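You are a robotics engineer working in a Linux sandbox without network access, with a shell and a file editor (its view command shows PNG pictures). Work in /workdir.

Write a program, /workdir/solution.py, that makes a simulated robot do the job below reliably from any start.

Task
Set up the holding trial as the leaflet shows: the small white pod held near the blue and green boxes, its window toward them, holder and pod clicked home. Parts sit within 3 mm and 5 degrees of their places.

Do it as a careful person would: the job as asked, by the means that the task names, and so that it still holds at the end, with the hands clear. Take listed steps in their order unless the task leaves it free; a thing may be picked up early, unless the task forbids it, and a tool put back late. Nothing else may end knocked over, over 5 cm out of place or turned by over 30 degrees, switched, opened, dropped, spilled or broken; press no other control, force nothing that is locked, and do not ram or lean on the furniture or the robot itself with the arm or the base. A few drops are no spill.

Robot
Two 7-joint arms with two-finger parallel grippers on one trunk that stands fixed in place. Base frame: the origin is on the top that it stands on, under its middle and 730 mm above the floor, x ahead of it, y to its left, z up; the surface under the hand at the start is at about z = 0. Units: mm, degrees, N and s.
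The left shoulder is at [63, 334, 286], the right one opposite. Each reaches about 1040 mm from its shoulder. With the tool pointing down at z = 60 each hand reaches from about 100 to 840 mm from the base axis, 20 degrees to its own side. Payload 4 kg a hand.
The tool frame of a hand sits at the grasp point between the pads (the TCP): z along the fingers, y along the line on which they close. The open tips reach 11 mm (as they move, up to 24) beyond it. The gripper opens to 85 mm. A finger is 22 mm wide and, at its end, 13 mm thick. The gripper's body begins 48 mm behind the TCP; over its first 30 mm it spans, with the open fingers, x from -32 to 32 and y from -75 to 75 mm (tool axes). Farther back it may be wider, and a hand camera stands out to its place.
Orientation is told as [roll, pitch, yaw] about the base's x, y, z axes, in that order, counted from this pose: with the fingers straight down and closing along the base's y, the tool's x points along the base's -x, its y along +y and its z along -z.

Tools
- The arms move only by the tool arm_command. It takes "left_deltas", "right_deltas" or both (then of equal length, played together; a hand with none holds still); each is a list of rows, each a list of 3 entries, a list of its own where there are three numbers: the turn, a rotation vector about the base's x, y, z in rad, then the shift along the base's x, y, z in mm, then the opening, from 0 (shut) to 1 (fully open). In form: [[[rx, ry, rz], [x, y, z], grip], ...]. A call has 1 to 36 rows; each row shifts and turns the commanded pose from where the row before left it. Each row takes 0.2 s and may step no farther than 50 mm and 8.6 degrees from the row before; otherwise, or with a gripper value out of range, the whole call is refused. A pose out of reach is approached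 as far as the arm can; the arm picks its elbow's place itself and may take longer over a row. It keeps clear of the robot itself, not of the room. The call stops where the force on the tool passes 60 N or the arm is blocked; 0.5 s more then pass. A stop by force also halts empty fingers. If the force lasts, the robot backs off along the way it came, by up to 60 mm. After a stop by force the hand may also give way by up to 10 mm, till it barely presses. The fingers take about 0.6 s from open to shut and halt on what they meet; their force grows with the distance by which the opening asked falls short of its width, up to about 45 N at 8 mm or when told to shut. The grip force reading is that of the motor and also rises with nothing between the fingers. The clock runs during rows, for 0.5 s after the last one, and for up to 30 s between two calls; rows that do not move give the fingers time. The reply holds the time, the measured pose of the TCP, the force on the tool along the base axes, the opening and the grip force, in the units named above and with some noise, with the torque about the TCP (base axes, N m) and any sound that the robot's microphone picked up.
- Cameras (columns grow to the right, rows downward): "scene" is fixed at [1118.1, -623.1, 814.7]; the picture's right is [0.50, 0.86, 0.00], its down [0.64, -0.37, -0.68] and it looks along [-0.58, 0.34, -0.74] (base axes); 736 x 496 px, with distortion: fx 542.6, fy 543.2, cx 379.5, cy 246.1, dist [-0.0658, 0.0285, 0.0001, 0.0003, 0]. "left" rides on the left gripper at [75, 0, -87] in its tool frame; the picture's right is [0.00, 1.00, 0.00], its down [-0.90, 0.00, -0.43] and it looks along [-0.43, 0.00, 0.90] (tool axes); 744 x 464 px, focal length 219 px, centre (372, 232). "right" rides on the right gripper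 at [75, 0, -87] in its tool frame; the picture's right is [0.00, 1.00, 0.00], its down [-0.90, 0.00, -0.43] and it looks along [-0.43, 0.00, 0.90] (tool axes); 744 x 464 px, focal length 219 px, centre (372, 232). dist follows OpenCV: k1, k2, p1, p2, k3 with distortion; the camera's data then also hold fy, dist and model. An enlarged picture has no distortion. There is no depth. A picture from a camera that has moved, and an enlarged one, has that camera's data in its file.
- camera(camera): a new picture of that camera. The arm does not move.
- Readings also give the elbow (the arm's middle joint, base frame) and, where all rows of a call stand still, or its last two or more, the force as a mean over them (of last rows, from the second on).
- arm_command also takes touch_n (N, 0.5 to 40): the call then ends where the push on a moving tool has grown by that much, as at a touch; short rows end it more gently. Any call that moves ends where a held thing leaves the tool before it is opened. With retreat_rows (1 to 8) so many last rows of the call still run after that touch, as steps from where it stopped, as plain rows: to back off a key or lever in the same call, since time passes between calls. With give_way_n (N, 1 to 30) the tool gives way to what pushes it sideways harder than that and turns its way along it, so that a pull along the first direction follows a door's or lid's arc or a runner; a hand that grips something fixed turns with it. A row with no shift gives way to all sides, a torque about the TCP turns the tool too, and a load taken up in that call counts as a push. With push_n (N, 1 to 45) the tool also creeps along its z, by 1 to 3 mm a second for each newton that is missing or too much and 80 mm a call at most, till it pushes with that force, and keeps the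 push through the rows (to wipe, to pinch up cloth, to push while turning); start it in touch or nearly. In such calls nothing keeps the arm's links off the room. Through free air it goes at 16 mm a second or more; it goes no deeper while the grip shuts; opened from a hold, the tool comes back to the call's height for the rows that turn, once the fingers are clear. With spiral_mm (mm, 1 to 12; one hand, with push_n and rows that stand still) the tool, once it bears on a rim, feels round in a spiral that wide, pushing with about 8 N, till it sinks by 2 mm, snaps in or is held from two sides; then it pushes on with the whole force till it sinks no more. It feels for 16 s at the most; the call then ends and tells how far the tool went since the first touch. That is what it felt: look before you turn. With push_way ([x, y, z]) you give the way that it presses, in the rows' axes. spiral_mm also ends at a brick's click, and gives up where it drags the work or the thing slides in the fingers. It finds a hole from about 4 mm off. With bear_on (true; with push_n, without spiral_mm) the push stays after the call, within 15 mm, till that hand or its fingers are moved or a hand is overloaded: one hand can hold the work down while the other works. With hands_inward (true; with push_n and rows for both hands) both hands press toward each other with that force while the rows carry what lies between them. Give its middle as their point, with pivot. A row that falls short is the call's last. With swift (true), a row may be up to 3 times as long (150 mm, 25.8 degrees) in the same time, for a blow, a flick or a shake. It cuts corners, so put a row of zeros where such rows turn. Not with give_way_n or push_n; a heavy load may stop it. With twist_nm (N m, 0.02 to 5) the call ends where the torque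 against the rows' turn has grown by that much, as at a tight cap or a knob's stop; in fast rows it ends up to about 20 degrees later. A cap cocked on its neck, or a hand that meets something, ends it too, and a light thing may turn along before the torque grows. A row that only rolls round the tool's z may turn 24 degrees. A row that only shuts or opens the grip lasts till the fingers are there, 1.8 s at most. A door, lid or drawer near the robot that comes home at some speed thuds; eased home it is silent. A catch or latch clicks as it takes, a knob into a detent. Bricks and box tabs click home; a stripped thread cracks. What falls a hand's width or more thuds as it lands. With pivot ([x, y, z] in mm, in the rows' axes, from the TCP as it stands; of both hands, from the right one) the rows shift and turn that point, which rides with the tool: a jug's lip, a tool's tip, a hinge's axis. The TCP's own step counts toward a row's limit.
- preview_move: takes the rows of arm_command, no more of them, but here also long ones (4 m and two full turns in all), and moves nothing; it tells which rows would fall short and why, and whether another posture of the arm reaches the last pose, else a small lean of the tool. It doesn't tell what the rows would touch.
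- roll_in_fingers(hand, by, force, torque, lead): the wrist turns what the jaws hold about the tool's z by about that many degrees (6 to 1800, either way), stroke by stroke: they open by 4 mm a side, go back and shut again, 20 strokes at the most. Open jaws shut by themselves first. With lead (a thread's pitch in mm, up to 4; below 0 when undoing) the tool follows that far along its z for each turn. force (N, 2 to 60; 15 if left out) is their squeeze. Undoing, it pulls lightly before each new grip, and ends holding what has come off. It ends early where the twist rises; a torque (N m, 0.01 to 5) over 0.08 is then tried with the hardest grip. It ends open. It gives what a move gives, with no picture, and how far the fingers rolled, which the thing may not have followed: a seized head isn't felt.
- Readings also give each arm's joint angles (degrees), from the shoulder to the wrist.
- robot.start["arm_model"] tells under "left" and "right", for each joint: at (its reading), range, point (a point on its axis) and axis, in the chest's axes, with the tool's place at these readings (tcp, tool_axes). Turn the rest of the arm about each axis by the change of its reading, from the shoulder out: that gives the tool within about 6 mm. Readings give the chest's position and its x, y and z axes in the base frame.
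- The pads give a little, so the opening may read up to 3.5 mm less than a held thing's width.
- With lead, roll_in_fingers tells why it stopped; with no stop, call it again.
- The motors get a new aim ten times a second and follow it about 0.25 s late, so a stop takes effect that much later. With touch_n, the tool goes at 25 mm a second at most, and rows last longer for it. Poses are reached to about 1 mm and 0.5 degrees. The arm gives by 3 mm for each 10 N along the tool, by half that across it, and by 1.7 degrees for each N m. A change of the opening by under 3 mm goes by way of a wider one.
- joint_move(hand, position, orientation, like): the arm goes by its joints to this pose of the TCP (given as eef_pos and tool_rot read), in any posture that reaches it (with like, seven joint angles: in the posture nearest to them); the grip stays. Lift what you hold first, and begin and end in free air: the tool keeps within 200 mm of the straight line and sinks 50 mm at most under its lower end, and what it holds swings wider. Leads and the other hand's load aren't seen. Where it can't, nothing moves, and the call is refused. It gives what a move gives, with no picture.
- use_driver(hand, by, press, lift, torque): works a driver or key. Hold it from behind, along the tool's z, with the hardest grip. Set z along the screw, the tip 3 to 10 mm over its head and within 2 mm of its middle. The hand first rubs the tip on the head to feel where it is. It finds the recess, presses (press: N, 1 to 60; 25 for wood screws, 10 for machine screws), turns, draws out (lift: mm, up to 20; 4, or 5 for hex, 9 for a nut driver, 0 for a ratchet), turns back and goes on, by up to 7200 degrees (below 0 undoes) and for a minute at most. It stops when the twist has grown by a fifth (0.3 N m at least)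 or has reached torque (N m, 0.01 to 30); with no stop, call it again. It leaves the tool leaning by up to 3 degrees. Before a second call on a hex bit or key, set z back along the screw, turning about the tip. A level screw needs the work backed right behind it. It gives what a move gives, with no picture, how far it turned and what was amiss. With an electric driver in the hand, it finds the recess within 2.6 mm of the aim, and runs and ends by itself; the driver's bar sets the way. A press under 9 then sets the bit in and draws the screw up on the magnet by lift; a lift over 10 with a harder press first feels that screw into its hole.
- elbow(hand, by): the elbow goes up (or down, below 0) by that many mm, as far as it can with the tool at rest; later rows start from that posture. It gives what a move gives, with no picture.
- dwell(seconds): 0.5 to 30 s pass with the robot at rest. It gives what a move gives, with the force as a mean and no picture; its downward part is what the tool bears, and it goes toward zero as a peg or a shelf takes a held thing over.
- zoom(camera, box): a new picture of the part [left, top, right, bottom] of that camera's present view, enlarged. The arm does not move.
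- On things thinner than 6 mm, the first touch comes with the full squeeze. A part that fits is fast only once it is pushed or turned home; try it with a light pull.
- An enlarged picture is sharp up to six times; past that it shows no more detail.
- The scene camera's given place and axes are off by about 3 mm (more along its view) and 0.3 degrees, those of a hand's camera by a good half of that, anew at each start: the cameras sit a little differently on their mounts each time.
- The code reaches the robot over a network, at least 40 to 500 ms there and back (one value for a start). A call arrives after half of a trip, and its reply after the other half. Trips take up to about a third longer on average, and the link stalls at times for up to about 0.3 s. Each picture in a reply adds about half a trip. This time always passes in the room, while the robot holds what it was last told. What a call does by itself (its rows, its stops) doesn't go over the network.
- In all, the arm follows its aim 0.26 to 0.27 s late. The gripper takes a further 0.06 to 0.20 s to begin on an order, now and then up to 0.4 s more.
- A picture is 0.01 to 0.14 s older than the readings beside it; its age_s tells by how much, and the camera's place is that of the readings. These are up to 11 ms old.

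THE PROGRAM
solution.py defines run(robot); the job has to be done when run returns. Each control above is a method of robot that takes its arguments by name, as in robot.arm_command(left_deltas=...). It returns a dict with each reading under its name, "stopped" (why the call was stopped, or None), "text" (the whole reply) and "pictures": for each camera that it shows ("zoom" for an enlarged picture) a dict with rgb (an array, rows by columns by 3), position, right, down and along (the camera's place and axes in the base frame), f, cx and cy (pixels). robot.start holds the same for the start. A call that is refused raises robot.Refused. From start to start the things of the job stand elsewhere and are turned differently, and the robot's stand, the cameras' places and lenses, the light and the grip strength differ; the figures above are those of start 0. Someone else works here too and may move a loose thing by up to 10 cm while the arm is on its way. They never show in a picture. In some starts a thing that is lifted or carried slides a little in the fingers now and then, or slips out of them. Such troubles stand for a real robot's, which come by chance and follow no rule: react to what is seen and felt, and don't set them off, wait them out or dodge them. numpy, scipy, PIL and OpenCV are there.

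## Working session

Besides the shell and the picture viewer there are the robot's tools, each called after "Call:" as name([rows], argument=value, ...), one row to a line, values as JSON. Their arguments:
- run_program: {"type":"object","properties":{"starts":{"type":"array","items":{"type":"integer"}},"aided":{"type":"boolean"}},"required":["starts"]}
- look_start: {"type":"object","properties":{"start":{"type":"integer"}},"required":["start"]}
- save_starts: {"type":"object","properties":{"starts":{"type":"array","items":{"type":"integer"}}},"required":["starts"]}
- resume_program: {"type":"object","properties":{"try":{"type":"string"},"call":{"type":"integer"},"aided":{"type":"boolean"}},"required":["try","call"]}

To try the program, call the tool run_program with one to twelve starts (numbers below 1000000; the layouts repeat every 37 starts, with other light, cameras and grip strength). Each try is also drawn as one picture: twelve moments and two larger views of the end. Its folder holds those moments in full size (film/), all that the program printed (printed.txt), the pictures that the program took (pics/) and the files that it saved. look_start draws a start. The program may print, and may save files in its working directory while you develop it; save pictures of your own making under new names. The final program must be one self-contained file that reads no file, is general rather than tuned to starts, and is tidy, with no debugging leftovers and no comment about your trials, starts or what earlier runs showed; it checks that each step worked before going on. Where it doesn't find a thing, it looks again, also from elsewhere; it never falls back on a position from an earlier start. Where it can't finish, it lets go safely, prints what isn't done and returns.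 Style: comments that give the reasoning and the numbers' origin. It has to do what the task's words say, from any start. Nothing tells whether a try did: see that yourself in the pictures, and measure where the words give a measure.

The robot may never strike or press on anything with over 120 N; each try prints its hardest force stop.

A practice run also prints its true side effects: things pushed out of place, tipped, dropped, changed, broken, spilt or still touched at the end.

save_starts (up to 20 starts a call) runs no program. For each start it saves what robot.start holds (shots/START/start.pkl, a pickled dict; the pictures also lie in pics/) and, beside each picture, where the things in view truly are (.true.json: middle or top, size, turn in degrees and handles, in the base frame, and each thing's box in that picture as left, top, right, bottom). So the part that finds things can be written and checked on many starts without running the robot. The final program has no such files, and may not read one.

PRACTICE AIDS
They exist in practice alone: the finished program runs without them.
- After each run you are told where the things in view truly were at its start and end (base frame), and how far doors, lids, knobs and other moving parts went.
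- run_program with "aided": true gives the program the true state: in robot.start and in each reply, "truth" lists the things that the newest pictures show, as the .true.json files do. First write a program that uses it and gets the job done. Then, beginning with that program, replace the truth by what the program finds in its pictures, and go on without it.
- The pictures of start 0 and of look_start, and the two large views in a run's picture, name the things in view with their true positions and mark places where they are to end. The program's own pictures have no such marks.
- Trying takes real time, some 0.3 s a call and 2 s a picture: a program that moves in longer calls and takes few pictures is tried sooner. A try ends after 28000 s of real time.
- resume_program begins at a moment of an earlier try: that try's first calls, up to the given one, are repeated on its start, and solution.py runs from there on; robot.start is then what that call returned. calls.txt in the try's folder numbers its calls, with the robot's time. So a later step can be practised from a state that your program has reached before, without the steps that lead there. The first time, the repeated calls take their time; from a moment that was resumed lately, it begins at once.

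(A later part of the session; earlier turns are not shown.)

Call:
run_program(starts=[0,1,2,5,8,9,13,14,26,28,30,33], aided=true)

```text
start 0: the program ran to its end; ended at 22 s after 11 calls; force stops 0; side effects: none; picture: runs/009_start0/film.png
truly, at the start (base frame, mm): green trial box middle [679.0, -628.0, 21.0], turned -26.0 degrees; blue trial box middle [534.0, -555.0, 31.0], turned -162.0 degrees; pod holder middle [298.0, -176.0, 17.0], turned 91.0 degrees; small white pod middle [516.0, -119.0, 14.0], turned -149.0 degrees; leaflet middle [345.0, -588.0, 133.0], turned 136.0 degrees; trial plate middle [590.0, -357.0, 17.0], turned 135.0 degrees; parts mat middle [400.0, -221.0, 2.0], turned 136.0 degrees
truly, at the end (base frame, mm): green trial box middle [679.0, -628.0, 21.0], turned -26.0 degrees; blue trial box middle [534.0, -555.0, 31.0], turned -162.0 degrees; pod holder middle [298.0, -176.0, 17.0], turned 91.0 degrees; small white pod middle [516.0, -119.0, 14.0], turned -149.0 degrees; parts mat middle [400.0, -221.0, 2.0], turned 136.0 degrees
[[-30.  -7.   0. 110.  -0.  52.   0.]
 [  5.  -7.   0. 110.  -0.  52.   0.]
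 [ 45.  -7.   0. 110.  -0.  52.   0.]] [31.33597078 31.33597078 31.33597078]
s0 12.7 [398.0, -524.7, 354.1] [0.0, 25.4, 149.8] [-25.3, -6.9, 4.1, 109.7, 1.1, 51.7, -1.2] FKerr [-0.1 -0.3  0.2]
want [ 448.2 -296.1  354.2]
s1 16.9 [448.1, -296.5, 353.8] [0.2, 25.5, -175.2] [-13.3, -6.7, -15.8, 109.3, -3.1, 51.7, 3.3] FKerr [-0.  -0.4  0. ]
want [335.5 -54.5 354.2]
s2 21.1 [333.0, -54.5, 351.3] [0.0, 25.4, -135.0] [5.9, -7.5, -33.4, 109.5, -8.0, 51.7, 8.6] FKerr [-0.2 -0.4 -0.9]

start 1: the program ran to its end; ended at 20 s after 11 calls; force stops 0; side effects: none; picture: runs/009_start1/film.png
truly, at the start (base frame, mm): green trial box middle [754.0, -468.0, 21.0], turned 95.0 degrees; blue trial box middle [610.0, -588.0, 31.0], turned 168.0 degrees; pod holder middle [333.0, -202.0, 58.0], turned 170.0 degrees; small white pod middle [522.0, -124.0, 34.0], turned 150.0 degrees; leaflet middle [365.0, -561.0, 133.0], turned 133.0 degrees; parts mat middle [458.0, -151.0, 2.0], turned 127.0 degrees; trial plate middle [590.0, -357.0, 17.0], turned 135.0 degrees
truly, at the end (base frame, mm): green trial box middle [754.0, -468.0, 21.0], turned 95.0 degrees; blue trial box middle [610.0, -588.0, 31.0], turned 168.0 degrees; pod holder middle [333.0, -202.0, 58.0], turned 170.0 degrees; small white pod middle [522.0, -124.0, 34.0], turned 150.0 degrees; parts mat middle [458.0, -151.0, 2.0], turned 127.0 degrees
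[[-30.  -7.   0. 110.  -0.  52.   0.]
 [  5.  -7.   0. 110.  -0.  52.   0.]
 [ 45.  -7.   0. 110.  -0.  52.   0.]] [31.31657132 31.31657132 31.31657132]
s0 12.0 [397.9, -524.5, 354.1] [-0.1, 25.5, 150.1] [-28.2, -6.8, 1.9, 109.7, 0.0, 51.7, 0.2] FKerr [-0.1  0.  -0.2]
want [ 448.3 -296.   354.2]
s1 15.6 [449.5, -296.5, 352.6] [0.1, 25.5, -175.0] [-11.5, -6.4, -14.0, 109.4, -3.2, 51.4, 3.6] FKerr [ 0.1 -0.1 -0.2]
want [335.6 -54.4 354.2]
s2 19.4 [334.3, -57.1, 356.3] [0.2, 25.3, -134.8] [7.4, -7.7, -31.5, 108.7, -7.8, 52.9, 8.9] FKerr [-0.2 -0.3 -0.3]

start 2: the program ran to its end; ended at 20 s after 11 calls; force stops 0; side effects: none; picture: runs/009_start2/film.png
truly, at the start (base frame, mm): green trial box middle [842.0, -545.0, 21.0], turned 27.0 degrees; blue trial box middle [604.0, -674.0, 31.0], turned -153.0 degrees; pod holder middle [443.0, -444.0, 57.0], turned 107.0 degrees; small white pod middle [631.0, -222.0, 30.0], turned 128.0 degrees; leaflet middle [342.0, -562.0, 133.0], turned 135.0 degrees; parts mat middle [445.0, -233.0, 2.0], turned 135.0 degrees; trial plate middle [626.0, -393.0, 17.0], turned 135.0 degrees
truly, at the end (base frame, mm): green trial box middle [842.0, -545.0, 21.0], turned 27.0 degrees; blue trial box middle [604.0, -674.0, 31.0], turned -153.0 degrees; pod holder middle [443.0, -444.0, 57.0], turned 107.0 degrees; small white pod middle [631.0, -222.0, 30.0], turned 128.0 degrees; parts mat middle [445.0, -233.0, 2.0], turned 135.0 degrees
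[[-30.  -7.   0. 110.  -0.  52.   0.]
 [  5.  -7.   0. 110.  -0.  52.   0.]
 [ 45.  -7.   0. 110.  -0.  52.   0.]] [31.32803327 31.32803327 31.32803327]
s0 12.1 [397.5, -524.9, 354.0] [-0.1, 25.5, 150.0] [-25.8, -6.9, 4.0, 109.9, 0.5, 51.5, -0.3] FKerr [ 0.1  0.1 -0.6]
want [ 448.2 -296.1  354.2]
s1 15.9 [447.8, -296.0, 354.7] [0.2, 25.5, -174.7] [-9.1, -6.7, -12.1, 109.3, -2.6, 51.8, 3.2] FKerr [ 0.  -0.  -0.1]
want [335.5 -54.5 354.2]
s2 19.7 [336.8, -54.7, 353.4] [0.2, 25.4, -135.1] [5.0, -7.2, -34.0, 108.8, -7.7, 52.0, 8.5] FKerr [ 0.2 -0.4 -0.2]

start 5: the program ran to its end; ended at 19 s after 11 calls; force stops 0; side effects: none; picture: runs/009_start5/film.png
truly, at the start (base frame, mm): green trial box middle [768.0, -532.0, 21.0], turned -43.0 degrees; blue trial box middle [607.0, -647.0, 31.0], turned 93.0 degrees; pod holder middle [315.0, -197.0, 61.0], turned 43.0 degrees; small white pod middle [337.0, -96.0, 14.0], turned -59.0 degrees; leaflet middle [291.0, -516.0, 133.0], turned 137.0 degrees; trial plate middle [590.0, -357.0, 17.0], turned 135.0 degrees; parts mat middle [354.0, -210.0, 2.0], turned 125.0 degrees
truly, at the end (base frame, mm): green trial box middle [768.0, -532.0, 21.0], turned -43.0 degrees; blue trial box middle [607.0, -647.0, 31.0], turned 93.0 degrees; pod holder middle [315.0, -197.0, 61.0], turned 43.0 degrees; small white pod middle [337.0, -96.0, 14.0], turned -59.0 degrees; parts mat middle [354.0, -210.0, 2.0], turned 125.0 degrees
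[[-30.  -7.   0. 110.  -0.  52.   0.]
 [  5.  -7.   0. 110.  -0.  52.   0.]
 [ 45.  -7.   0. 110.  -0.  52.   0.]] [31.32401692 31.32401692 31.32401692]
s0 11.7 [397.4, -525.1, 353.9] [-0.1, 25.4, 150.1] [-28.9, -6.8, 1.3, 109.7, 0.0, 51.7, 0.4] FKerr [-0.4  0.1  0. ]
want [ 448.  -296.   354.2]
s1 15.3 [447.4, -296.5, 354.3] [-0.1, 25.5, -175.2] [-12.1, -6.8, -14.4, 109.3, -3.4, 51.8, 3.7] FKerr [-0.  -0.5  0.6]
want [335.3 -54.4 354.2]
s2 19.1 [336.3, -54.4, 353.8] [0.1, 25.6, -135.2] [6.8, -7.3, -32.5, 108.9, -7.5, 51.9, 8.1] FKerr [-0.3 -0.1  0.3]

start 8: the program ran to its end; ended at 19 s after 11 calls; force stops 0; side effects: none; picture: runs/009_start8/film.png
truly, at the start (base frame, mm): green trial box middle [725.0, -384.0, 21.0], turned 96.0 degrees; blue trial box middle [682.0, -555.0, 31.0], turned 26.0 degrees; pod holder middle [397.0, -166.0, 57.0], turned -121.0 degrees; small white pod middle [389.0, -44.0, 32.0], turned -33.0 degrees; leaflet middle [398.0, -565.0, 133.0], turned 131.0 degrees; trial plate middle [520.0, -286.0, 17.0], turned 135.0 degrees; parts mat middle [298.0, -152.0, 2.0], turned 166.0 degrees
truly, at the end (base frame, mm): green trial box middle [725.0, -384.0, 21.0], turned 96.0 degrees; blue trial box middle [682.0, -555.0, 31.0], turned 26.0 degrees; pod holder middle [397.0, -166.0, 57.0], turned -121.0 degrees; small white pod middle [389.0, -44.0, 32.0], turned -33.0 degrees; parts mat middle [298.0, -152.0, 2.0], turned 166.0 degrees
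[[-30.  -7.   0. 110.  -0.  52.   0.]
 [  5.  -7.   0. 110.  -0.  52.   0.]
 [ 45.  -7.   0. 110.  -0.  52.   0.]] [31.31685377 31.31685377 31.31685377]
s0 12.1 [398.0, -525.0, 353.9] [-0.2, 25.4, 150.0] [-29.5, -6.8, 0.9, 109.7, -0.3, 51.6, 0.6] FKerr [-0.3 -0.2  0.3]
want [ 448.3 -296.   354.2]
s1 15.6 [447.4, -295.4, 352.6] [0.1, 25.6, -175.0] [-12.5, -6.8, -15.1, 109.7, -3.4, 51.3, 3.7] FKerr [0.1 0.4 0.2]
want [335.6 -54.4 354.2]
s2 19.2 [333.8, -56.1, 354.6] [0.2, 25.5, -135.0] [6.4, -7.8, -32.7, 109.1, -7.9, 52.3, 8.7] FKerr [-0.6  0.  -0.3]

start 9: the program ran to its end; ended at 23 s after 11 calls; force stops 0; side effects: none; picture: runs/009_start9/film.png
truly, at the start (base frame, mm): green trial box middle [323.0, -515.0, 21.0], turned 105.0 degrees; blue trial box middle [202.0, -537.0, 31.0], turned 73.0 degrees; pod holder middle [85.0, -191.0, 57.0], turned -68.0 degrees; small white pod middle [350.0, -171.0, 30.0], turned 122.0 degrees; parts mat middle [200.0, -80.0, 2.0], turned 90.0 degrees; trial plate middle [215.0, -320.0, 17.0], turned 90.0 degrees
truly, at the end (base frame, mm): green trial box middle [323.0, -515.0, 21.0], turned 105.0 degrees; blue trial box middle [202.0, -537.0, 31.0], turned 73.0 degrees; pod holder middle [85.0, -191.0, 57.0], turned -68.0 degrees; small white pod middle [350.0, -171.0, 30.0], turned 122.0 degrees; parts mat middle [200.0, -80.0, 2.0], turned 90.0 degrees; trial plate middle [215.0, -320.0, 17.0], turned 90.0 degrees
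[[-30.  -7.   0. 110.  -0.  52.   0.]
 [  5.  -7.   0. 110.  -0.  52.   0.]
 [ 45.  -7.   0. 110.  -0.  52.   0.]] [31.32088798 31.32088798 31.32088798]
s0 12.5 [397.3, -524.7, 354.7] [0.1, 25.4, 150.0] [-25.2, -7.0, 4.3, 109.8, 1.1, 51.8, -0.9] FKerr [-0.7 -0.  -0.5]
want [ 448.1 -296.   354.2]
s1 17.0 [448.7, -297.0, 354.3] [-0.1, 25.3, -175.2] [-13.5, -6.5, -15.6, 109.0, -3.6, 52.0, 4.0] FKerr [ 0.1 -0.2  0.2]
want [335.5 -54.4 354.2]
s2 21.6 [336.8, -54.8, 353.9] [0.2, 25.4, -135.2] [5.6, -7.2, -33.6, 108.7, -7.6, 52.1, 8.3] FKerr [-0.4  0.7  0.1]

start 13: the program ran to its end; ended at 23 s after 11 calls; force stops 0; side effects: none; picture: runs/009_start13/film.png
truly, at the start (base frame, mm): green trial box middle [782.0, -539.0, 21.0], turned -65.0 degrees; blue trial box middle [623.0, -600.0, 31.0], turned 67.0 degrees; pod holder middle [272.0, -333.0, 17.0], turned 118.0 degrees; small white pod middle [268.0, -174.0, 34.0], turned 132.0 degrees; leaflet middle [362.0, -587.0, 133.0], turned 134.0 degrees; parts mat middle [266.0, -170.0, 2.0], turned 132.0 degrees; trial plate middle [520.0, -286.0, 17.0], turned 135.0 degrees
truly, at the end (base frame, mm): green trial box middle [782.0, -539.0, 21.0], turned -65.0 degrees; blue trial box middle [623.0, -600.0, 31.0], turned 67.0 degrees; pod holder middle [272.0, -333.0, 17.0], turned 118.0 degrees; small white pod middle [268.0, -174.0, 34.0], turned 132.0 degrees; parts mat middle [266.0, -170.0, 2.0], turned 132.0 degrees
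[[-30.  -7.   0. 110.  -0.  52.   0.]
 [  5.  -7.   0. 110.  -0.  52.   0.]
 [ 45.  -7.   0. 110.  -0.  52.   0.]] [31.28671358 31.28671358 31.28671358]
s0 12.8 [397.6, -524.9, 354.0] [-0.1, 25.3, 149.8] [-27.6, -6.7, 2.3, 109.6, 0.3, 51.9, -0.3] FKerr [ 0.1  0.4 -0.3]
want [ 448.3 -296.   354.2]
s1 17.2 [448.7, -296.1, 354.5] [0.1, 25.4, -175.1] [-10.8, -6.6, -13.6, 109.2, -2.8, 51.8, 3.0] FKerr [-0.1 -0.2  0.1]
want [335.6 -54.4 354.2]
s2 21.6 [335.0, -54.7, 353.9] [0.3, 25.4, -134.8] [4.3, -7.5, -34.6, 108.8, -8.1, 52.2, 9.0] FKerr [0.5 0.1 0.4]

start 14: the program ran to its end; ended at 20 s after 11 calls; force stops 0; side effects: none; picture: runs/009_start14/film.png
truly, at the start (base frame, mm): green trial box middle [686.0, -430.0, 21.0], turned 166.0 degrees; blue trial box middle [558.0, -506.0, 31.0], turned 94.0 degrees; pod holder middle [186.0, -262.0, 57.0], turned -62.0 degrees; small white pod middle [587.0, -145.0, 30.0], turned 125.0 degrees; leaflet middle [296.0, -530.0, 133.0], turned 132.0 degrees; trial plate middle [520.0, -286.0, 17.0], turned 135.0 degrees; parts mat middle [339.0, -127.0, 2.0], turned 135.0 degrees
truly, at the end (base frame, mm): green trial box middle [686.0, -430.0, 21.0], turned 166.0 degrees; blue trial box middle [558.0, -506.0, 31.0], turned 94.0 degrees; pod holder middle [186.0, -262.0, 57.0], turned -62.0 degrees; small white pod middle [587.0, -145.0, 30.0], turned 125.0 degrees; parts mat middle [339.0, -127.0, 2.0], turned 135.0 degrees
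[[-30.  -7.   0. 110.  -0.  52.   0.]
 [  5.  -7.   0. 110.  -0.  52.   0.]
 [ 45.  -7.   0. 110.  -0.  52.   0.]] [31.32426581 31.32426581 31.32426581]
s0 12.4 [397.1, -525.1, 354.1] [-0.3, 25.6, 149.8] [-27.4, -7.0, 2.7, 109.9, 0.1, 51.4, 0.0] FKerr [ 0.4 -0.1  0.2]
want [ 448.1 -296.1  354.2]
s1 16.1 [450.0, -297.9, 353.7] [0.0, 25.2, -174.9] [-10.7, -6.3, -13.0, 109.0, -3.1, 51.9, 3.9] FKerr [-0.1 -0.6  0.2]
want [335.4 -54.5 354.2]
s2 19.9 [333.6, -52.7, 353.2] [0.3, 25.5, -135.1] [5.2, -7.5, -34.4, 109.0, -7.5, 51.9, 7.8] FKerr [ 0.1 -0.6 -0. ]

start 26: the program ran to its end; ended at 20 s after 11 calls; force stops 0; side effects: none; picture: runs/009_start26/film.png
truly, at the start (base frame, mm): green trial box middle [705.0, -369.0, 21.0], turned 51.0 degrees; blue trial box middle [559.0, -498.0, 31.0], turned -54.0 degrees; pod holder middle [182.0, -181.0, 57.0], turned 171.0 degrees; small white pod middle [281.0, -17.0, 34.0], turned -90.0 degrees; parts mat middle [275.0, -21.0, 2.0], turned 155.0 degrees; leaflet middle [324.0, -517.0, 133.0], turned 136.0 degrees; trial plate middle [449.0, -216.0, 17.0], turned 135.0 degrees
truly, at the end (base frame, mm): green trial box middle [705.0, -369.0, 21.0], turned 51.0 degrees; blue trial box middle [559.0, -498.0, 31.0], turned -54.0 degrees; pod holder middle [182.0, -181.0, 57.0], turned 171.0 degrees; small white pod middle [281.0, -17.0, 34.0], turned -90.0 degrees; parts mat middle [275.0, -21.0, 2.0], turned 155.0 degrees; trial plate middle [449.0, -216.0, 17.0], turned 135.0 degrees
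[[-30.  -7.   0. 110.  -0.  52.   0.]
 [  5.  -7.   0. 110.  -0.  52.   0.]
 [ 45.  -7.   0. 110.  -0.  52.   0.]] [31.29316565 31.29316565 31.29316565]
s0 12.3 [397.4, -525.0, 354.0] [0.0, 25.5, 149.9] [-25.4, -6.9, 4.2, 109.8, 0.8, 51.6, -0.8] FKerr [0.3 0.1 0.2]
want [ 448.1 -296.1  354.2]
s1 16.1 [448.7, -295.3, 354.1] [0.2, 25.5, -175.0] [-13.2, -6.6, -15.9, 109.2, -3.1, 51.7, 3.3] FKerr [-0.3 -0.1  0.2]
want [335.4 -54.5 354.2]
s2 19.9 [335.2, -55.7, 354.0] [0.3, 25.5, -134.9] [5.7, -7.6, -33.3, 109.0, -7.7, 52.1, 8.6] FKerr [ 0.1 -0.6  0.2]

start 28: the program ran to its end; ended at 20 s after 11 calls; force stops 0; side effects: none; picture: runs/009_start28/film.png
truly, at the start (base frame, mm): green trial box middle [866.0, -494.0, 21.0], turned 65.0 degrees; blue trial box middle [697.0, -626.0, 31.0], turned 60.0 degrees; pod holder middle [496.0, -367.0, 17.0], turned 119.0 degrees; small white pod middle [519.0, -193.0, 34.0], turned 4.0 degrees; leaflet middle [360.0, -568.0, 133.0], turned 140.0 degrees; parts mat middle [523.0, -231.0, 2.0], turned 111.0 degrees; trial plate middle [661.0, -428.0, 17.0], turned 135.0 degrees
truly, at the end (base frame, mm): green trial box middle [866.0, -494.0, 21.0], turned 65.0 degrees; blue trial box middle [697.0, -626.0, 31.0], turned 60.0 degrees; pod holder middle [496.0, -367.0, 17.0], turned 119.0 degrees; small white pod middle [519.0, -193.0, 34.0], turned 4.0 degrees; parts mat middle [523.0, -231.0, 2.0], turned 111.0 degrees
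[[-30.  -7.   0. 110.  -0.  52.   0.]
 [  5.  -7.   0. 110.  -0.  52.   0.]
 [ 45.  -7.   0. 110.  -0.  52.   0.]] [31.33583947 31.33583947 31.33583947]
s0 11.8 [397.6, -524.8, 354.2] [-0.2, 25.4, 150.0] [-28.2, -6.8, 2.0, 109.6, -0.1, 51.8, 0.3] FKerr [ 0.2 -0.   0.1]
want [ 448.4 -296.   354.2]
s1 15.6 [447.8, -295.0, 354.0] [0.1, 25.4, -175.0] [-11.3, -6.7, -14.2, 109.3, -2.9, 51.8, 3.1] FKerr [-0.1 -0.1  0.1]
want [335.7 -54.4 354.2]
s2 19.4 [335.4, -54.0, 352.5] [-0.2, 25.2, -135.0] [7.6, -7.0, -31.9, 108.9, -7.5, 52.1, 8.3] FKerr [-0.3 -0.1 -0.3]

start 30: the program ran to its end; ended at 21 s after 11 calls; force stops 0; side effects: none; picture: runs/009_start30/film.png
truly, at the start (base frame, mm): green trial box middle [784.0, -489.0, 21.0], turned -167.0 degrees; blue trial box middle [652.0, -545.0, 31.0], turned 97.0 degrees; pod holder middle [461.0, -399.0, 57.0], turned 70.0 degrees; small white pod middle [472.0, -278.0, 23.0], turned -45.0 degrees; leaflet middle [363.0, -543.0, 133.0], turned 136.0 degrees; parts mat middle [413.0, -210.0, 2.0], turned 127.0 degrees; trial plate middle [590.0, -357.0, 17.0], turned 135.0 degrees
truly, at the end (base frame, mm): green trial box middle [784.0, -489.0, 21.0], turned -167.0 degrees; blue trial box middle [652.0, -545.0, 31.0], turned 97.0 degrees; pod holder middle [461.0, -399.0, 57.0], turned 70.0 degrees; small white pod middle [472.0, -278.0, 23.0], turned -45.0 degrees; parts mat middle [413.0, -210.0, 2.0], turned 127.0 degrees
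[[-30.  -7.   0. 110.  -0.  52.   0.]
 [  5.  -7.   0. 110.  -0.  52.   0.]
 [ 45.  -7.   0. 110.  -0.  52.   0.]] [31.33337347 31.33337347 31.33337347]
s0 12.9 [397.4, -525.2, 354.0] [0.0, 25.3, 149.7] [-25.6, -6.8, 4.1, 109.7, 0.9, 51.8, -1.0] FKerr [-0.5 -0.3 -0.5]
want [ 448.1 -295.9  354.2]
s1 16.8 [447.5, -295.6, 354.8] [0.0, 25.5, -175.0] [-13.6, -6.8, -16.0, 109.3, -3.6, 51.9, 3.9] FKerr [-0.8  0.5 -0.7]
want [335.4 -54.3 354.2]
s2 20.8 [335.1, -53.4, 354.1] [0.0, 25.5, -135.2] [5.4, -7.4, -33.8, 108.8, -7.9, 52.0, 8.3] FKerr [0.1 0.2 0.3]

start 33: the program ran to its end; ended at 20 s after 11 calls; force stops 0; side effects: none; picture: runs/009_start33/film.png
truly, at the start (base frame, mm): green trial box middle [710.0, -387.0, 21.0], turned 116.0 degrees; blue trial box middle [792.0, -542.0, 31.0], turned -31.0 degrees; pod holder middle [383.0, -217.0, 27.0], turned -37.0 degrees; small white pod middle [411.0, -106.0, 33.0], turned 50.0 degrees; parts mat middle [342.0, -83.0, 2.0], turned 137.0 degrees; leaflet middle [357.0, -539.0, 133.0], turned 134.0 degrees; trial plate middle [520.0, -286.0, 17.0], turned 135.0 degrees
truly, at the end (base frame, mm): green trial box middle [710.0, -387.0, 21.0], turned 116.0 degrees; blue trial box middle [792.0, -542.0, 31.0], turned -31.0 degrees; pod holder middle [383.0, -217.0, 27.0], turned -37.0 degrees; small white pod middle [411.0, -106.0, 33.0], turned 50.0 degrees; parts mat middle [342.0, -83.0, 2.0], turned 137.0 degrees
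[[-30.  -7.   0. 110.  -0.  52.   0.]
 [  5.  -7.   0. 110.  -0.  52.   0.]
 [ 45.  -7.   0. 110.  -0.  52.   0.]] [31.33519237 31.33519237 31.33519237]
s0 12.1 [397.2, -524.8, 354.4] [0.1, 25.4, 149.9] [-29.0, -6.8, 1.0, 109.6, 0.3, 51.8, -0.2] FKerr [ 0.3  0.  -0.1]
want [ 448.3 -295.9  354.2]
s1 15.9 [448.5, -295.8, 355.9] [0.1, 25.4, -175.1] [-12.2, -6.6, -14.8, 108.9, -3.1, 52.2, 3.3] FKerr [-0.2 -0.1 -0.4]
want [335.6 -54.3 354.2]
s2 19.8 [335.1, -52.2, 354.3] [0.2, 25.4, -135.1] [6.9, -7.1, -33.1, 108.6, -7.0, 52.1, 7.3] FKerr [-0.2  0.4 -0. ]
```

```bash
cd /workdir && cat build.sh && wc -l src/*.py dev/*.py && cat src/10_geometry.py src/20_shapes.py
```

```text
#!/bin/bash
cd /workdir
python3 - "$@" <<'P'
import glob,sys
parts=[open(f).read().strip('\n') for f in sorted(glob.glob('src/*.py'))+sys.argv[1:]]
open('solution.py','w').write('\n\n\n'.join(parts)+'\n')
P
python3 -m py_compile solution.py && wc -l solution.py
  123 src/10_geometry.py
  201 src/20_shapes.py
  319 src/30_vision.py
   63 src/40_kinematics.py
  102 dev/dims.py
   64 dev/dims2.py
    5 dev/t1.py
   18 dev/t2.py
   23 dev/t3.py
   16 dev/t4.py
   26 dev/x1.py
   34 dev/x2.py
   23 dev/x3.py
   29 dev/x4.py
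   58 dev/xlib.py
 1104 total
"""Set up the holding trial as its leaflet shows.

The green box goes into the plate's pocket, the blue box into the green one's, the holder
into the plate's socket and the pod into the holder's cup. All four end up turned like the
plate, so that the pod's window faces the boxes.

The right arm does the work. Things are found by fitting their known edges and colours to
pictures. Each part is looked at before it is gripped, in the hand and after it is let go;
a part that lies, or is out of easy reach, is first set down upright on a free spot.

Units are mm, degrees, N and s. A pose is a 4 x 4 matrix in the base frame.
"""
import itertools

import cv2
import numpy as np
from scipy import ndimage
from scipy.spatial.transform import Rotation

X, Y, Z = np.eye(3)


class Setback(Exception):
    """A step did not work out; the caller looks again and tries anew."""


# ---------------------------------------------------------------------------- geometry

def unit(v):
    return v / (np.linalg.norm(v, axis=-1, keepdims=True) + 1e-12)


def turn(axis, degrees):
    """Rotation matrix, or a stack of them for several angles."""
    return Rotation.from_rotvec(np.multiply.outer(np.radians(degrees), axis)).as_matrix()


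def frame(rotation=np.eye(3), place=(0, 0, 0)):
    """Pose, or a stack of poses, from rotations and places."""
    rotation, place = np.asarray(rotation, float), np.asarray(place, float)
    pose = np.zeros(np.broadcast_shapes(rotation.shape[:-2], place.shape[:-1]) + (4, 4))
    pose[..., :3, :3], pose[..., :3, 3], pose[..., 3, 3] = rotation, place, 1
    return pose


def inverse(pose):
    return np.linalg.inv(pose)


def moved(pose, shift):
    """The pose shifted along the base's axes."""
    return frame(place=shift) @ pose


def apply(pose, points):
    points = np.asarray(points, float)
    if points.ndim == 1:
        return pose[..., :3, :3] @ points + pose[..., :3, 3]
    return points @ np.swapaxes(pose[..., :3, :3], -1, -2) + pose[..., None, :3, 3]


def twisted(vector, about=(0, 0, 0)):
    """The small motion (rotation vector in rad, then shift) about a point, as a pose."""
    rotation = Rotation.from_rotvec(vector[..., :3]).as_matrix()
    return frame(rotation, vector[..., 3:] + about - rotation @ np.asarray(about, float))


def turn_between(start, end):
    """Rotation vector (rad, base axes) that turns one pose into the other."""
    change = end[..., :3, :3] @ np.swapaxes(start[..., :3, :3], -1, -2)
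    return Rotation.from_matrix(change).as_rotvec()


def angle_between(start, end):
    return np.degrees(np.linalg.norm(turn_between(start, end), axis=-1))


def box(x, y, z):
    """A box as its lowest and highest corner; a single number is a half width."""
    return np.array([(-s, s) if np.isscalar(s) else sorted(s) for s in (x, y, z)], float).T


def corners(solid):
    return np.array(list(itertools.product(*solid.T)))


def pierced(points, eye, boxes):
    """Whether the sight line from each point to the eye passes through one of the boxes."""
    points = np.asarray(points, np.float32)
    way = (eye - points).astype(np.float32)
    way[np.abs(way) < 1e-6] = 1e-6
    hit = np.zeros(points.shape[:-1], bool)
    for low, high in np.asarray(boxes, np.float32):
        # Boxes are shrunk by more than an edge's rounding, so they don't hide their own edges.
        a, b = (low + 0.45 - points) / way, (high - 0.45 - points) / way
        near, far = np.minimum(a, b), np.maximum(a, b)
        enter = np.maximum(np.maximum(near[..., 0], near[..., 1]), near[..., 2])
        leave = np.minimum(np.minimum(far[..., 0], far[..., 1]), far[..., 2])
        hit |= (leave > enter) & (leave > 0) & (enter < 1)
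    return hit


def gap(poses, boxes, other_pose, other_boxes):
    """Least gap between two sets of boxes, for each pose of the first; below 0 if they overlap.

    By the separating axis theorem: it is the widest gap along the 15 axes of a pair.
    """
    own = (inverse(other_pose) @ poses).astype(np.float32)
    sides = np.swapaxes(own[:, :3, :3], 1, 2)
    fixed = np.broadcast_to(np.eye(3, dtype=np.float32), sides.shape)
    crossed = np.cross(sides[:, :, None], fixed[:, None]).reshape(-1, 9, 3)
    crossed[np.linalg.norm(crossed, axis=2) < 1e-3] = Z
    axes = np.concatenate([sides, fixed, unit(crossed)], axis=1)

    def spans(directions, solids):
        middle, half = solids.mean(1), (solids[:, 1] - solids[:, 0]) / 2
        return directions @ middle.T.astype(np.float32), abs(directions) @ half.T.astype(np.float32)

    middle, half = spans(axes @ own[:, :3, :3], boxes)
    other_middle, other_half = spans(axes, other_boxes)
    middle = middle + axes @ own[:, :3, 3:]
    apart = abs(middle[..., None] - other_middle[:, :, None]) - half[..., None]
    return (apart - other_half[:, :, None]).max(1).min((1, 2))
# ------------------------------------------------------------------------------ shapes
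# Sizes are measured from enlarged pictures. Each part's frame has its origin in the middle
# of its underside, z up, and x toward the socket's end of the plate when it is in place.

ROUNDING = 0.3  # Edges are rounded by about 1 mm, so they show 0.3 mm inside the sharp box.


def outline(solid, axis, side, skip=0.0):
    """The four edges of one face of a box, each shortened by skip at both ends."""
    a, b = [k for k in range(3) if k != axis]
    edges = []
    for along, across in ((a, b), (b, a)):
        for end in (0, 1):
            edge = solid.copy()
            edge[:, axis], edge[:, across] = solid[side, axis], solid[end, across]
            edge[:, along] += (skip, -skip)
            edges.append(edge)
    return edges


def posts(solid):
    """The four upright edges of a box."""
    return list(corners(solid).reshape(4, 2, 3))


def cage(solid, inset=ROUNDING):
    """All twelve edges of a box."""
    solid = solid + [[inset], [-inset]]
    return outline(solid, 2, 0) + outline(solid, 2, 1) + posts(solid)


def hollowed(solid, hole):
    """The floor and the four walls that a hole from above leaves of a box."""
    pieces = []
    for axis, side in ((2, 0), (0, 0), (0, 1), (1, 0), (1, 1)):
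        piece = solid.copy()
        piece[1 - side, axis] = hole[side, axis]
        pieces.append(piece)
    return pieces


def speckles(solid, colour):
    """Four spots of a colour on each face of a box."""
    middle, half = solid.mean(0), (solid[1] - solid[0]) / 2
    return [(middle + half * np.roll((side, a, b), axis), colour)
            for axis in range(3) for side in (-1, 1) for a in (-0.6, 0.6) for b in (-0.6, 0.6)]


def along_edges(edges, spacing):
    """Points on the edges, clear of the corners, and the edges' directions there."""
    points, ways = [], []
    for start, end in np.array(edges, float):
        count = max(1, round(np.linalg.norm(end - start) / spacing))
        shares = 0.08 + 0.84 * (np.arange(count) + 0.5) / count
        points += [start + (end - start) * share for share in shares]
        ways += [unit(end - start)] * count
    return np.array(points), np.array(ways)


UPRIGHT = [np.eye(3)]
LYING = [turn(axis, angle) for axis in (X, Y) for angle in (90, -90)]
ANY_FACE = UPRIGHT + LYING + [turn(X, 180)]
HALF_TURNS = [np.eye(3), turn(Z, 180), turn(X, 180), turn(Y, 180)]


class Shape:
    """What a thing looks like, and the room it takes.

    boxes: its solid. edges: the lines it shows. spots: points with their colour.
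    key: the colour that gives it away and the point where that is. rests: how it can lie.
    alike: turns about its middle after which it looks similar. same: those that change nothing.
    grips: the axes along which the fingers may close, each with the box that they then hold.
    """

    def __init__(self, name, boxes, edges, spots, key, rests=UPRIGHT, alike=UPRIGHT,
                 same=UPRIGHT, grips=()):
        self.name, self.boxes, self.rests, self.grips = name, np.array(boxes), rests, grips
        self.key_colour, self.key_point = key[0], np.array(key[1], float)
        self.bounds = np.array([self.boxes[:, 0].min(0), self.boxes[:, 1].max(0)])
        self.middle = self.bounds.mean(0)
        self.radius = np.linalg.norm(self.bounds[1] - self.middle)
        self.alike, self.same = (np.array([frame(r, self.middle - r @ self.middle) for r in turns])
                                 for turns in (alike, same))
        self.sparse = along_edges(edges, self.radius / 5)
        self.dense = along_edges(edges, min(self.radius / 25, 6))
        self.spots = np.array([point for point, _ in spots], float)
        self.spot_colours = np.array([colour for _, colour in spots])

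    def resting(self, rotations, floor=0.0):
        """Poses with these rotations, the middle over the origin, the lowest corner on a floor."""
        points = np.concatenate([corners(solid) for solid in self.boxes])
        places = -rotations @ self.middle
        places[..., 2] = floor - (rotations[..., 2, :] @ points.T).min(-1)
        return frame(rotations, places)

    def error(self, pose, goal):
        """Distance and angle from a pose to the nearest one that counts as the goal."""
        distance = np.linalg.norm(apply(pose, self.middle) - apply(goal, self.middle))
        return distance, angle_between(pose, goal @ self.same).min()


def plate_shape():
    slab, pocket = box(115, 60, (0, 15.5)), box((-78.6, 6.6), 28.6, (8, 15.5))
    collar, socket = box((44, 88), 22, (15.5, 34)), box((50.5, 81.5), 15.5, (16, 34))
    label = box((-80, 20), (-54, -38), (15.5, 15.5))
    rim = collar + [[ROUNDING], [-ROUNDING]]
    edges = (outline(slab, 2, 1, skip=8) + outline(pocket, 2, 1) + outline(rim, 2, 1, skip=2)
             + outline(socket, 2, 1) + outline(label, 2, 1))
    spots = [((x, y, 16), "yellow") for x in (-76, -55, -30, -5, 16) for y in (-52, -40)]
    spots += [((x, y, 16), "dark") for x in (-100, 30, 102) for y in (-45, 0, 45)]
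    return Shape("plate", hollowed(slab, pocket) + hollowed(collar, socket), edges, spots,
                 key=("yellow", (-30, -46, 16)))


def green_shape():
    body, pocket = box(42, 28, (0, 42)), box((-13.6, 37.6), 22.6, (34, 42))
    return Shape("green box", hollowed(body, pocket), cage(body) + cage(pocket, 0),
                 speckles(body, "green"), key=("green", (0, 0, 21)), rests=ANY_FACE,
                 alike=HALF_TURNS, grips=[(1, body), (2, box((-42, -10), 28, (0, 42)))])


def blue_shape():
    body = box(25, 22, (0, 62))
    return Shape("blue box", [body], cage(body), speckles(body, "blue"),
                 key=("blue", (0, 0, 31)), rests=UPRIGHT + LYING[::2], same=HALF_TURNS,
                 grips=[(0, body), (1, body), (2, body)])


def holder_shape():
    foot, stem = box(15, 15, (0, 32)), box(6.5, 6.5, (32, 71))
    cup, well = box(17.5, 22.5, (71, 90)), box(14.4, 19.4, (76, 90))
    tabs = [box((14.4, 18.4), (6 * side, 16 * side), (90, 113)) for side in (1, -1)]
    edges = cage(foot) + cage(cup) + outline(well, 2, 1)
    spots = speckles(cup, "black")
    for tab in tabs:
        shank = tab - [[0, 0, 0], [0, 0, 6]]  # The last 6 mm taper to an edge at the back.
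        edges += posts(shank) + outline(tab, 0, 1)[1:2]
        spots += speckles(shank, "orange")[:8]
    return Shape("holder", [foot, stem] + hollowed(cup, well) + tabs, edges, spots,
                 key=("orange", (16, 0, 101)), rests=UPRIGHT + LYING, alike=HALF_TURNS[:2],
                 grips=[(0, cup), (1, cup)])


def pod_shape():
    body, top = box(14, 19, (0, 57)), box(11.3, 16.3, (57, 60))
    window = box((-14, -14), 12, (31.5, 50))
    spots = [(point, "white") for point, _ in speckles(body, "white")
             if point[0] > -14 or point[2] < 28]
    spots += [((-14, y, z), "black") for y in (-8, 8) for z in (35, 41, 47)]
    spots += [((x, y, 60), "white") for x in (-7, 7) for y in (-10, 10)]
    edges = cage(body) + outline(top, 2, 1) + outline(window, 0, 0)
    return Shape("pod", [body, top], edges, spots, key=("pale corner", (0, 0, 30)),
                 rests=ANY_FACE, alike=HALF_TURNS, grips=[(0, body), (1, body)])


def leaflet_shape():
    """A board that leans back at 60 degrees; x runs along its foot and y up its face."""
    board, top_view = box(210, (3, 303), (-4, 0)), box((58, 196), (31, 103), (0, 0))
    rules = [((-202, y, 0), (202, y, 0)) for y in (142, 274)]
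    rules += [((x, low, 0), (x, high, 0)) for x, low, high in
              ((-100, 9, 274), (52, 9, 142), (0, 142, 274), (100, 142, 274))]
    drawn = {"green": [(-62, 205), (-38, 208), (-46, 48), (89, 67), (-15, 260)],
             "blue": [(114, 67), (-34, 78), (42, 217), (83, 260)],
             "dark": [(68, 67), (142, 85), (185, 42), (-172, 186), (-72, 36)],
             "white": [(-175, 105), (-70, 115), (125, 19), (120, 290), (-165, 228), (20, 25)]}
    spots = [((x, y, 0), colour) for colour, places in drawn.items() for x, y in places]
    return Shape("leaflet", [board], outline(board, 2, 1) + outline(top_view, 2, 1) + rules,
                 spots, key=("green", (-50, 205, 0)), rests=[turn(X, 60)])


PLATE, LEAFLET = plate_shape(), leaflet_shape()
GREEN, BLUE, HOLDER, POD = green_shape(), blue_shape(), holder_shape(), pod_shape()

# The leaflet's steps in their order. For each part: what it goes into, the place of its
# origin there, and the depth of that hole.
SEATS = {GREEN: (PLATE, (-36, 0, 8), 8), BLUE: (GREEN, (12, 0, 34), 8),
         HOLDER: (PLATE, (66, 0, 16), 18), POD: (HOLDER, (0, 0, 76), 14)}
PARTS = list(SEATS)

WIDEST = 85.0


def finger_reach(width):
    """How far the tips stand beyond the TCP; the fingers swing forward as they shut."""
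    return 24 - 13 * (width / WIDEST) ** 3


def gripper_boxes(width):
    """The gripper in its tool frame, measured from pictures of it. The pads come first."""
    half, tip = width / 2, finger_reach(width)
    fingers = [(11, half, half + 13, tip - 38, tip),  # pad
               (15, half, half + 33, tip - 60, tip - 38),  # knuckle
               (18, max(half - 18, 0), half + 10, -80, tip - 52),  # inner link
               (14, 55, 75, -105, -37)]  # outer link
    boxes = [box(x, (side * y0, side * y1), (z0, z1))
             for x, y0, y1, z0, z1 in fingers for side in (1, -1)]
    return np.array(boxes + [box(22, 42, (-105, -48)),  # palm
                             box(46, 46, (-310, -105)),  # body and wrist
                             box((-53, -30), 18, (-122, -84)),  # box opposite the camera
                             box((40, 83), 46, (-166, -137)),  # bracket over the camera
                             box((40, 99), 17, (-124, -85))])  # camera
```

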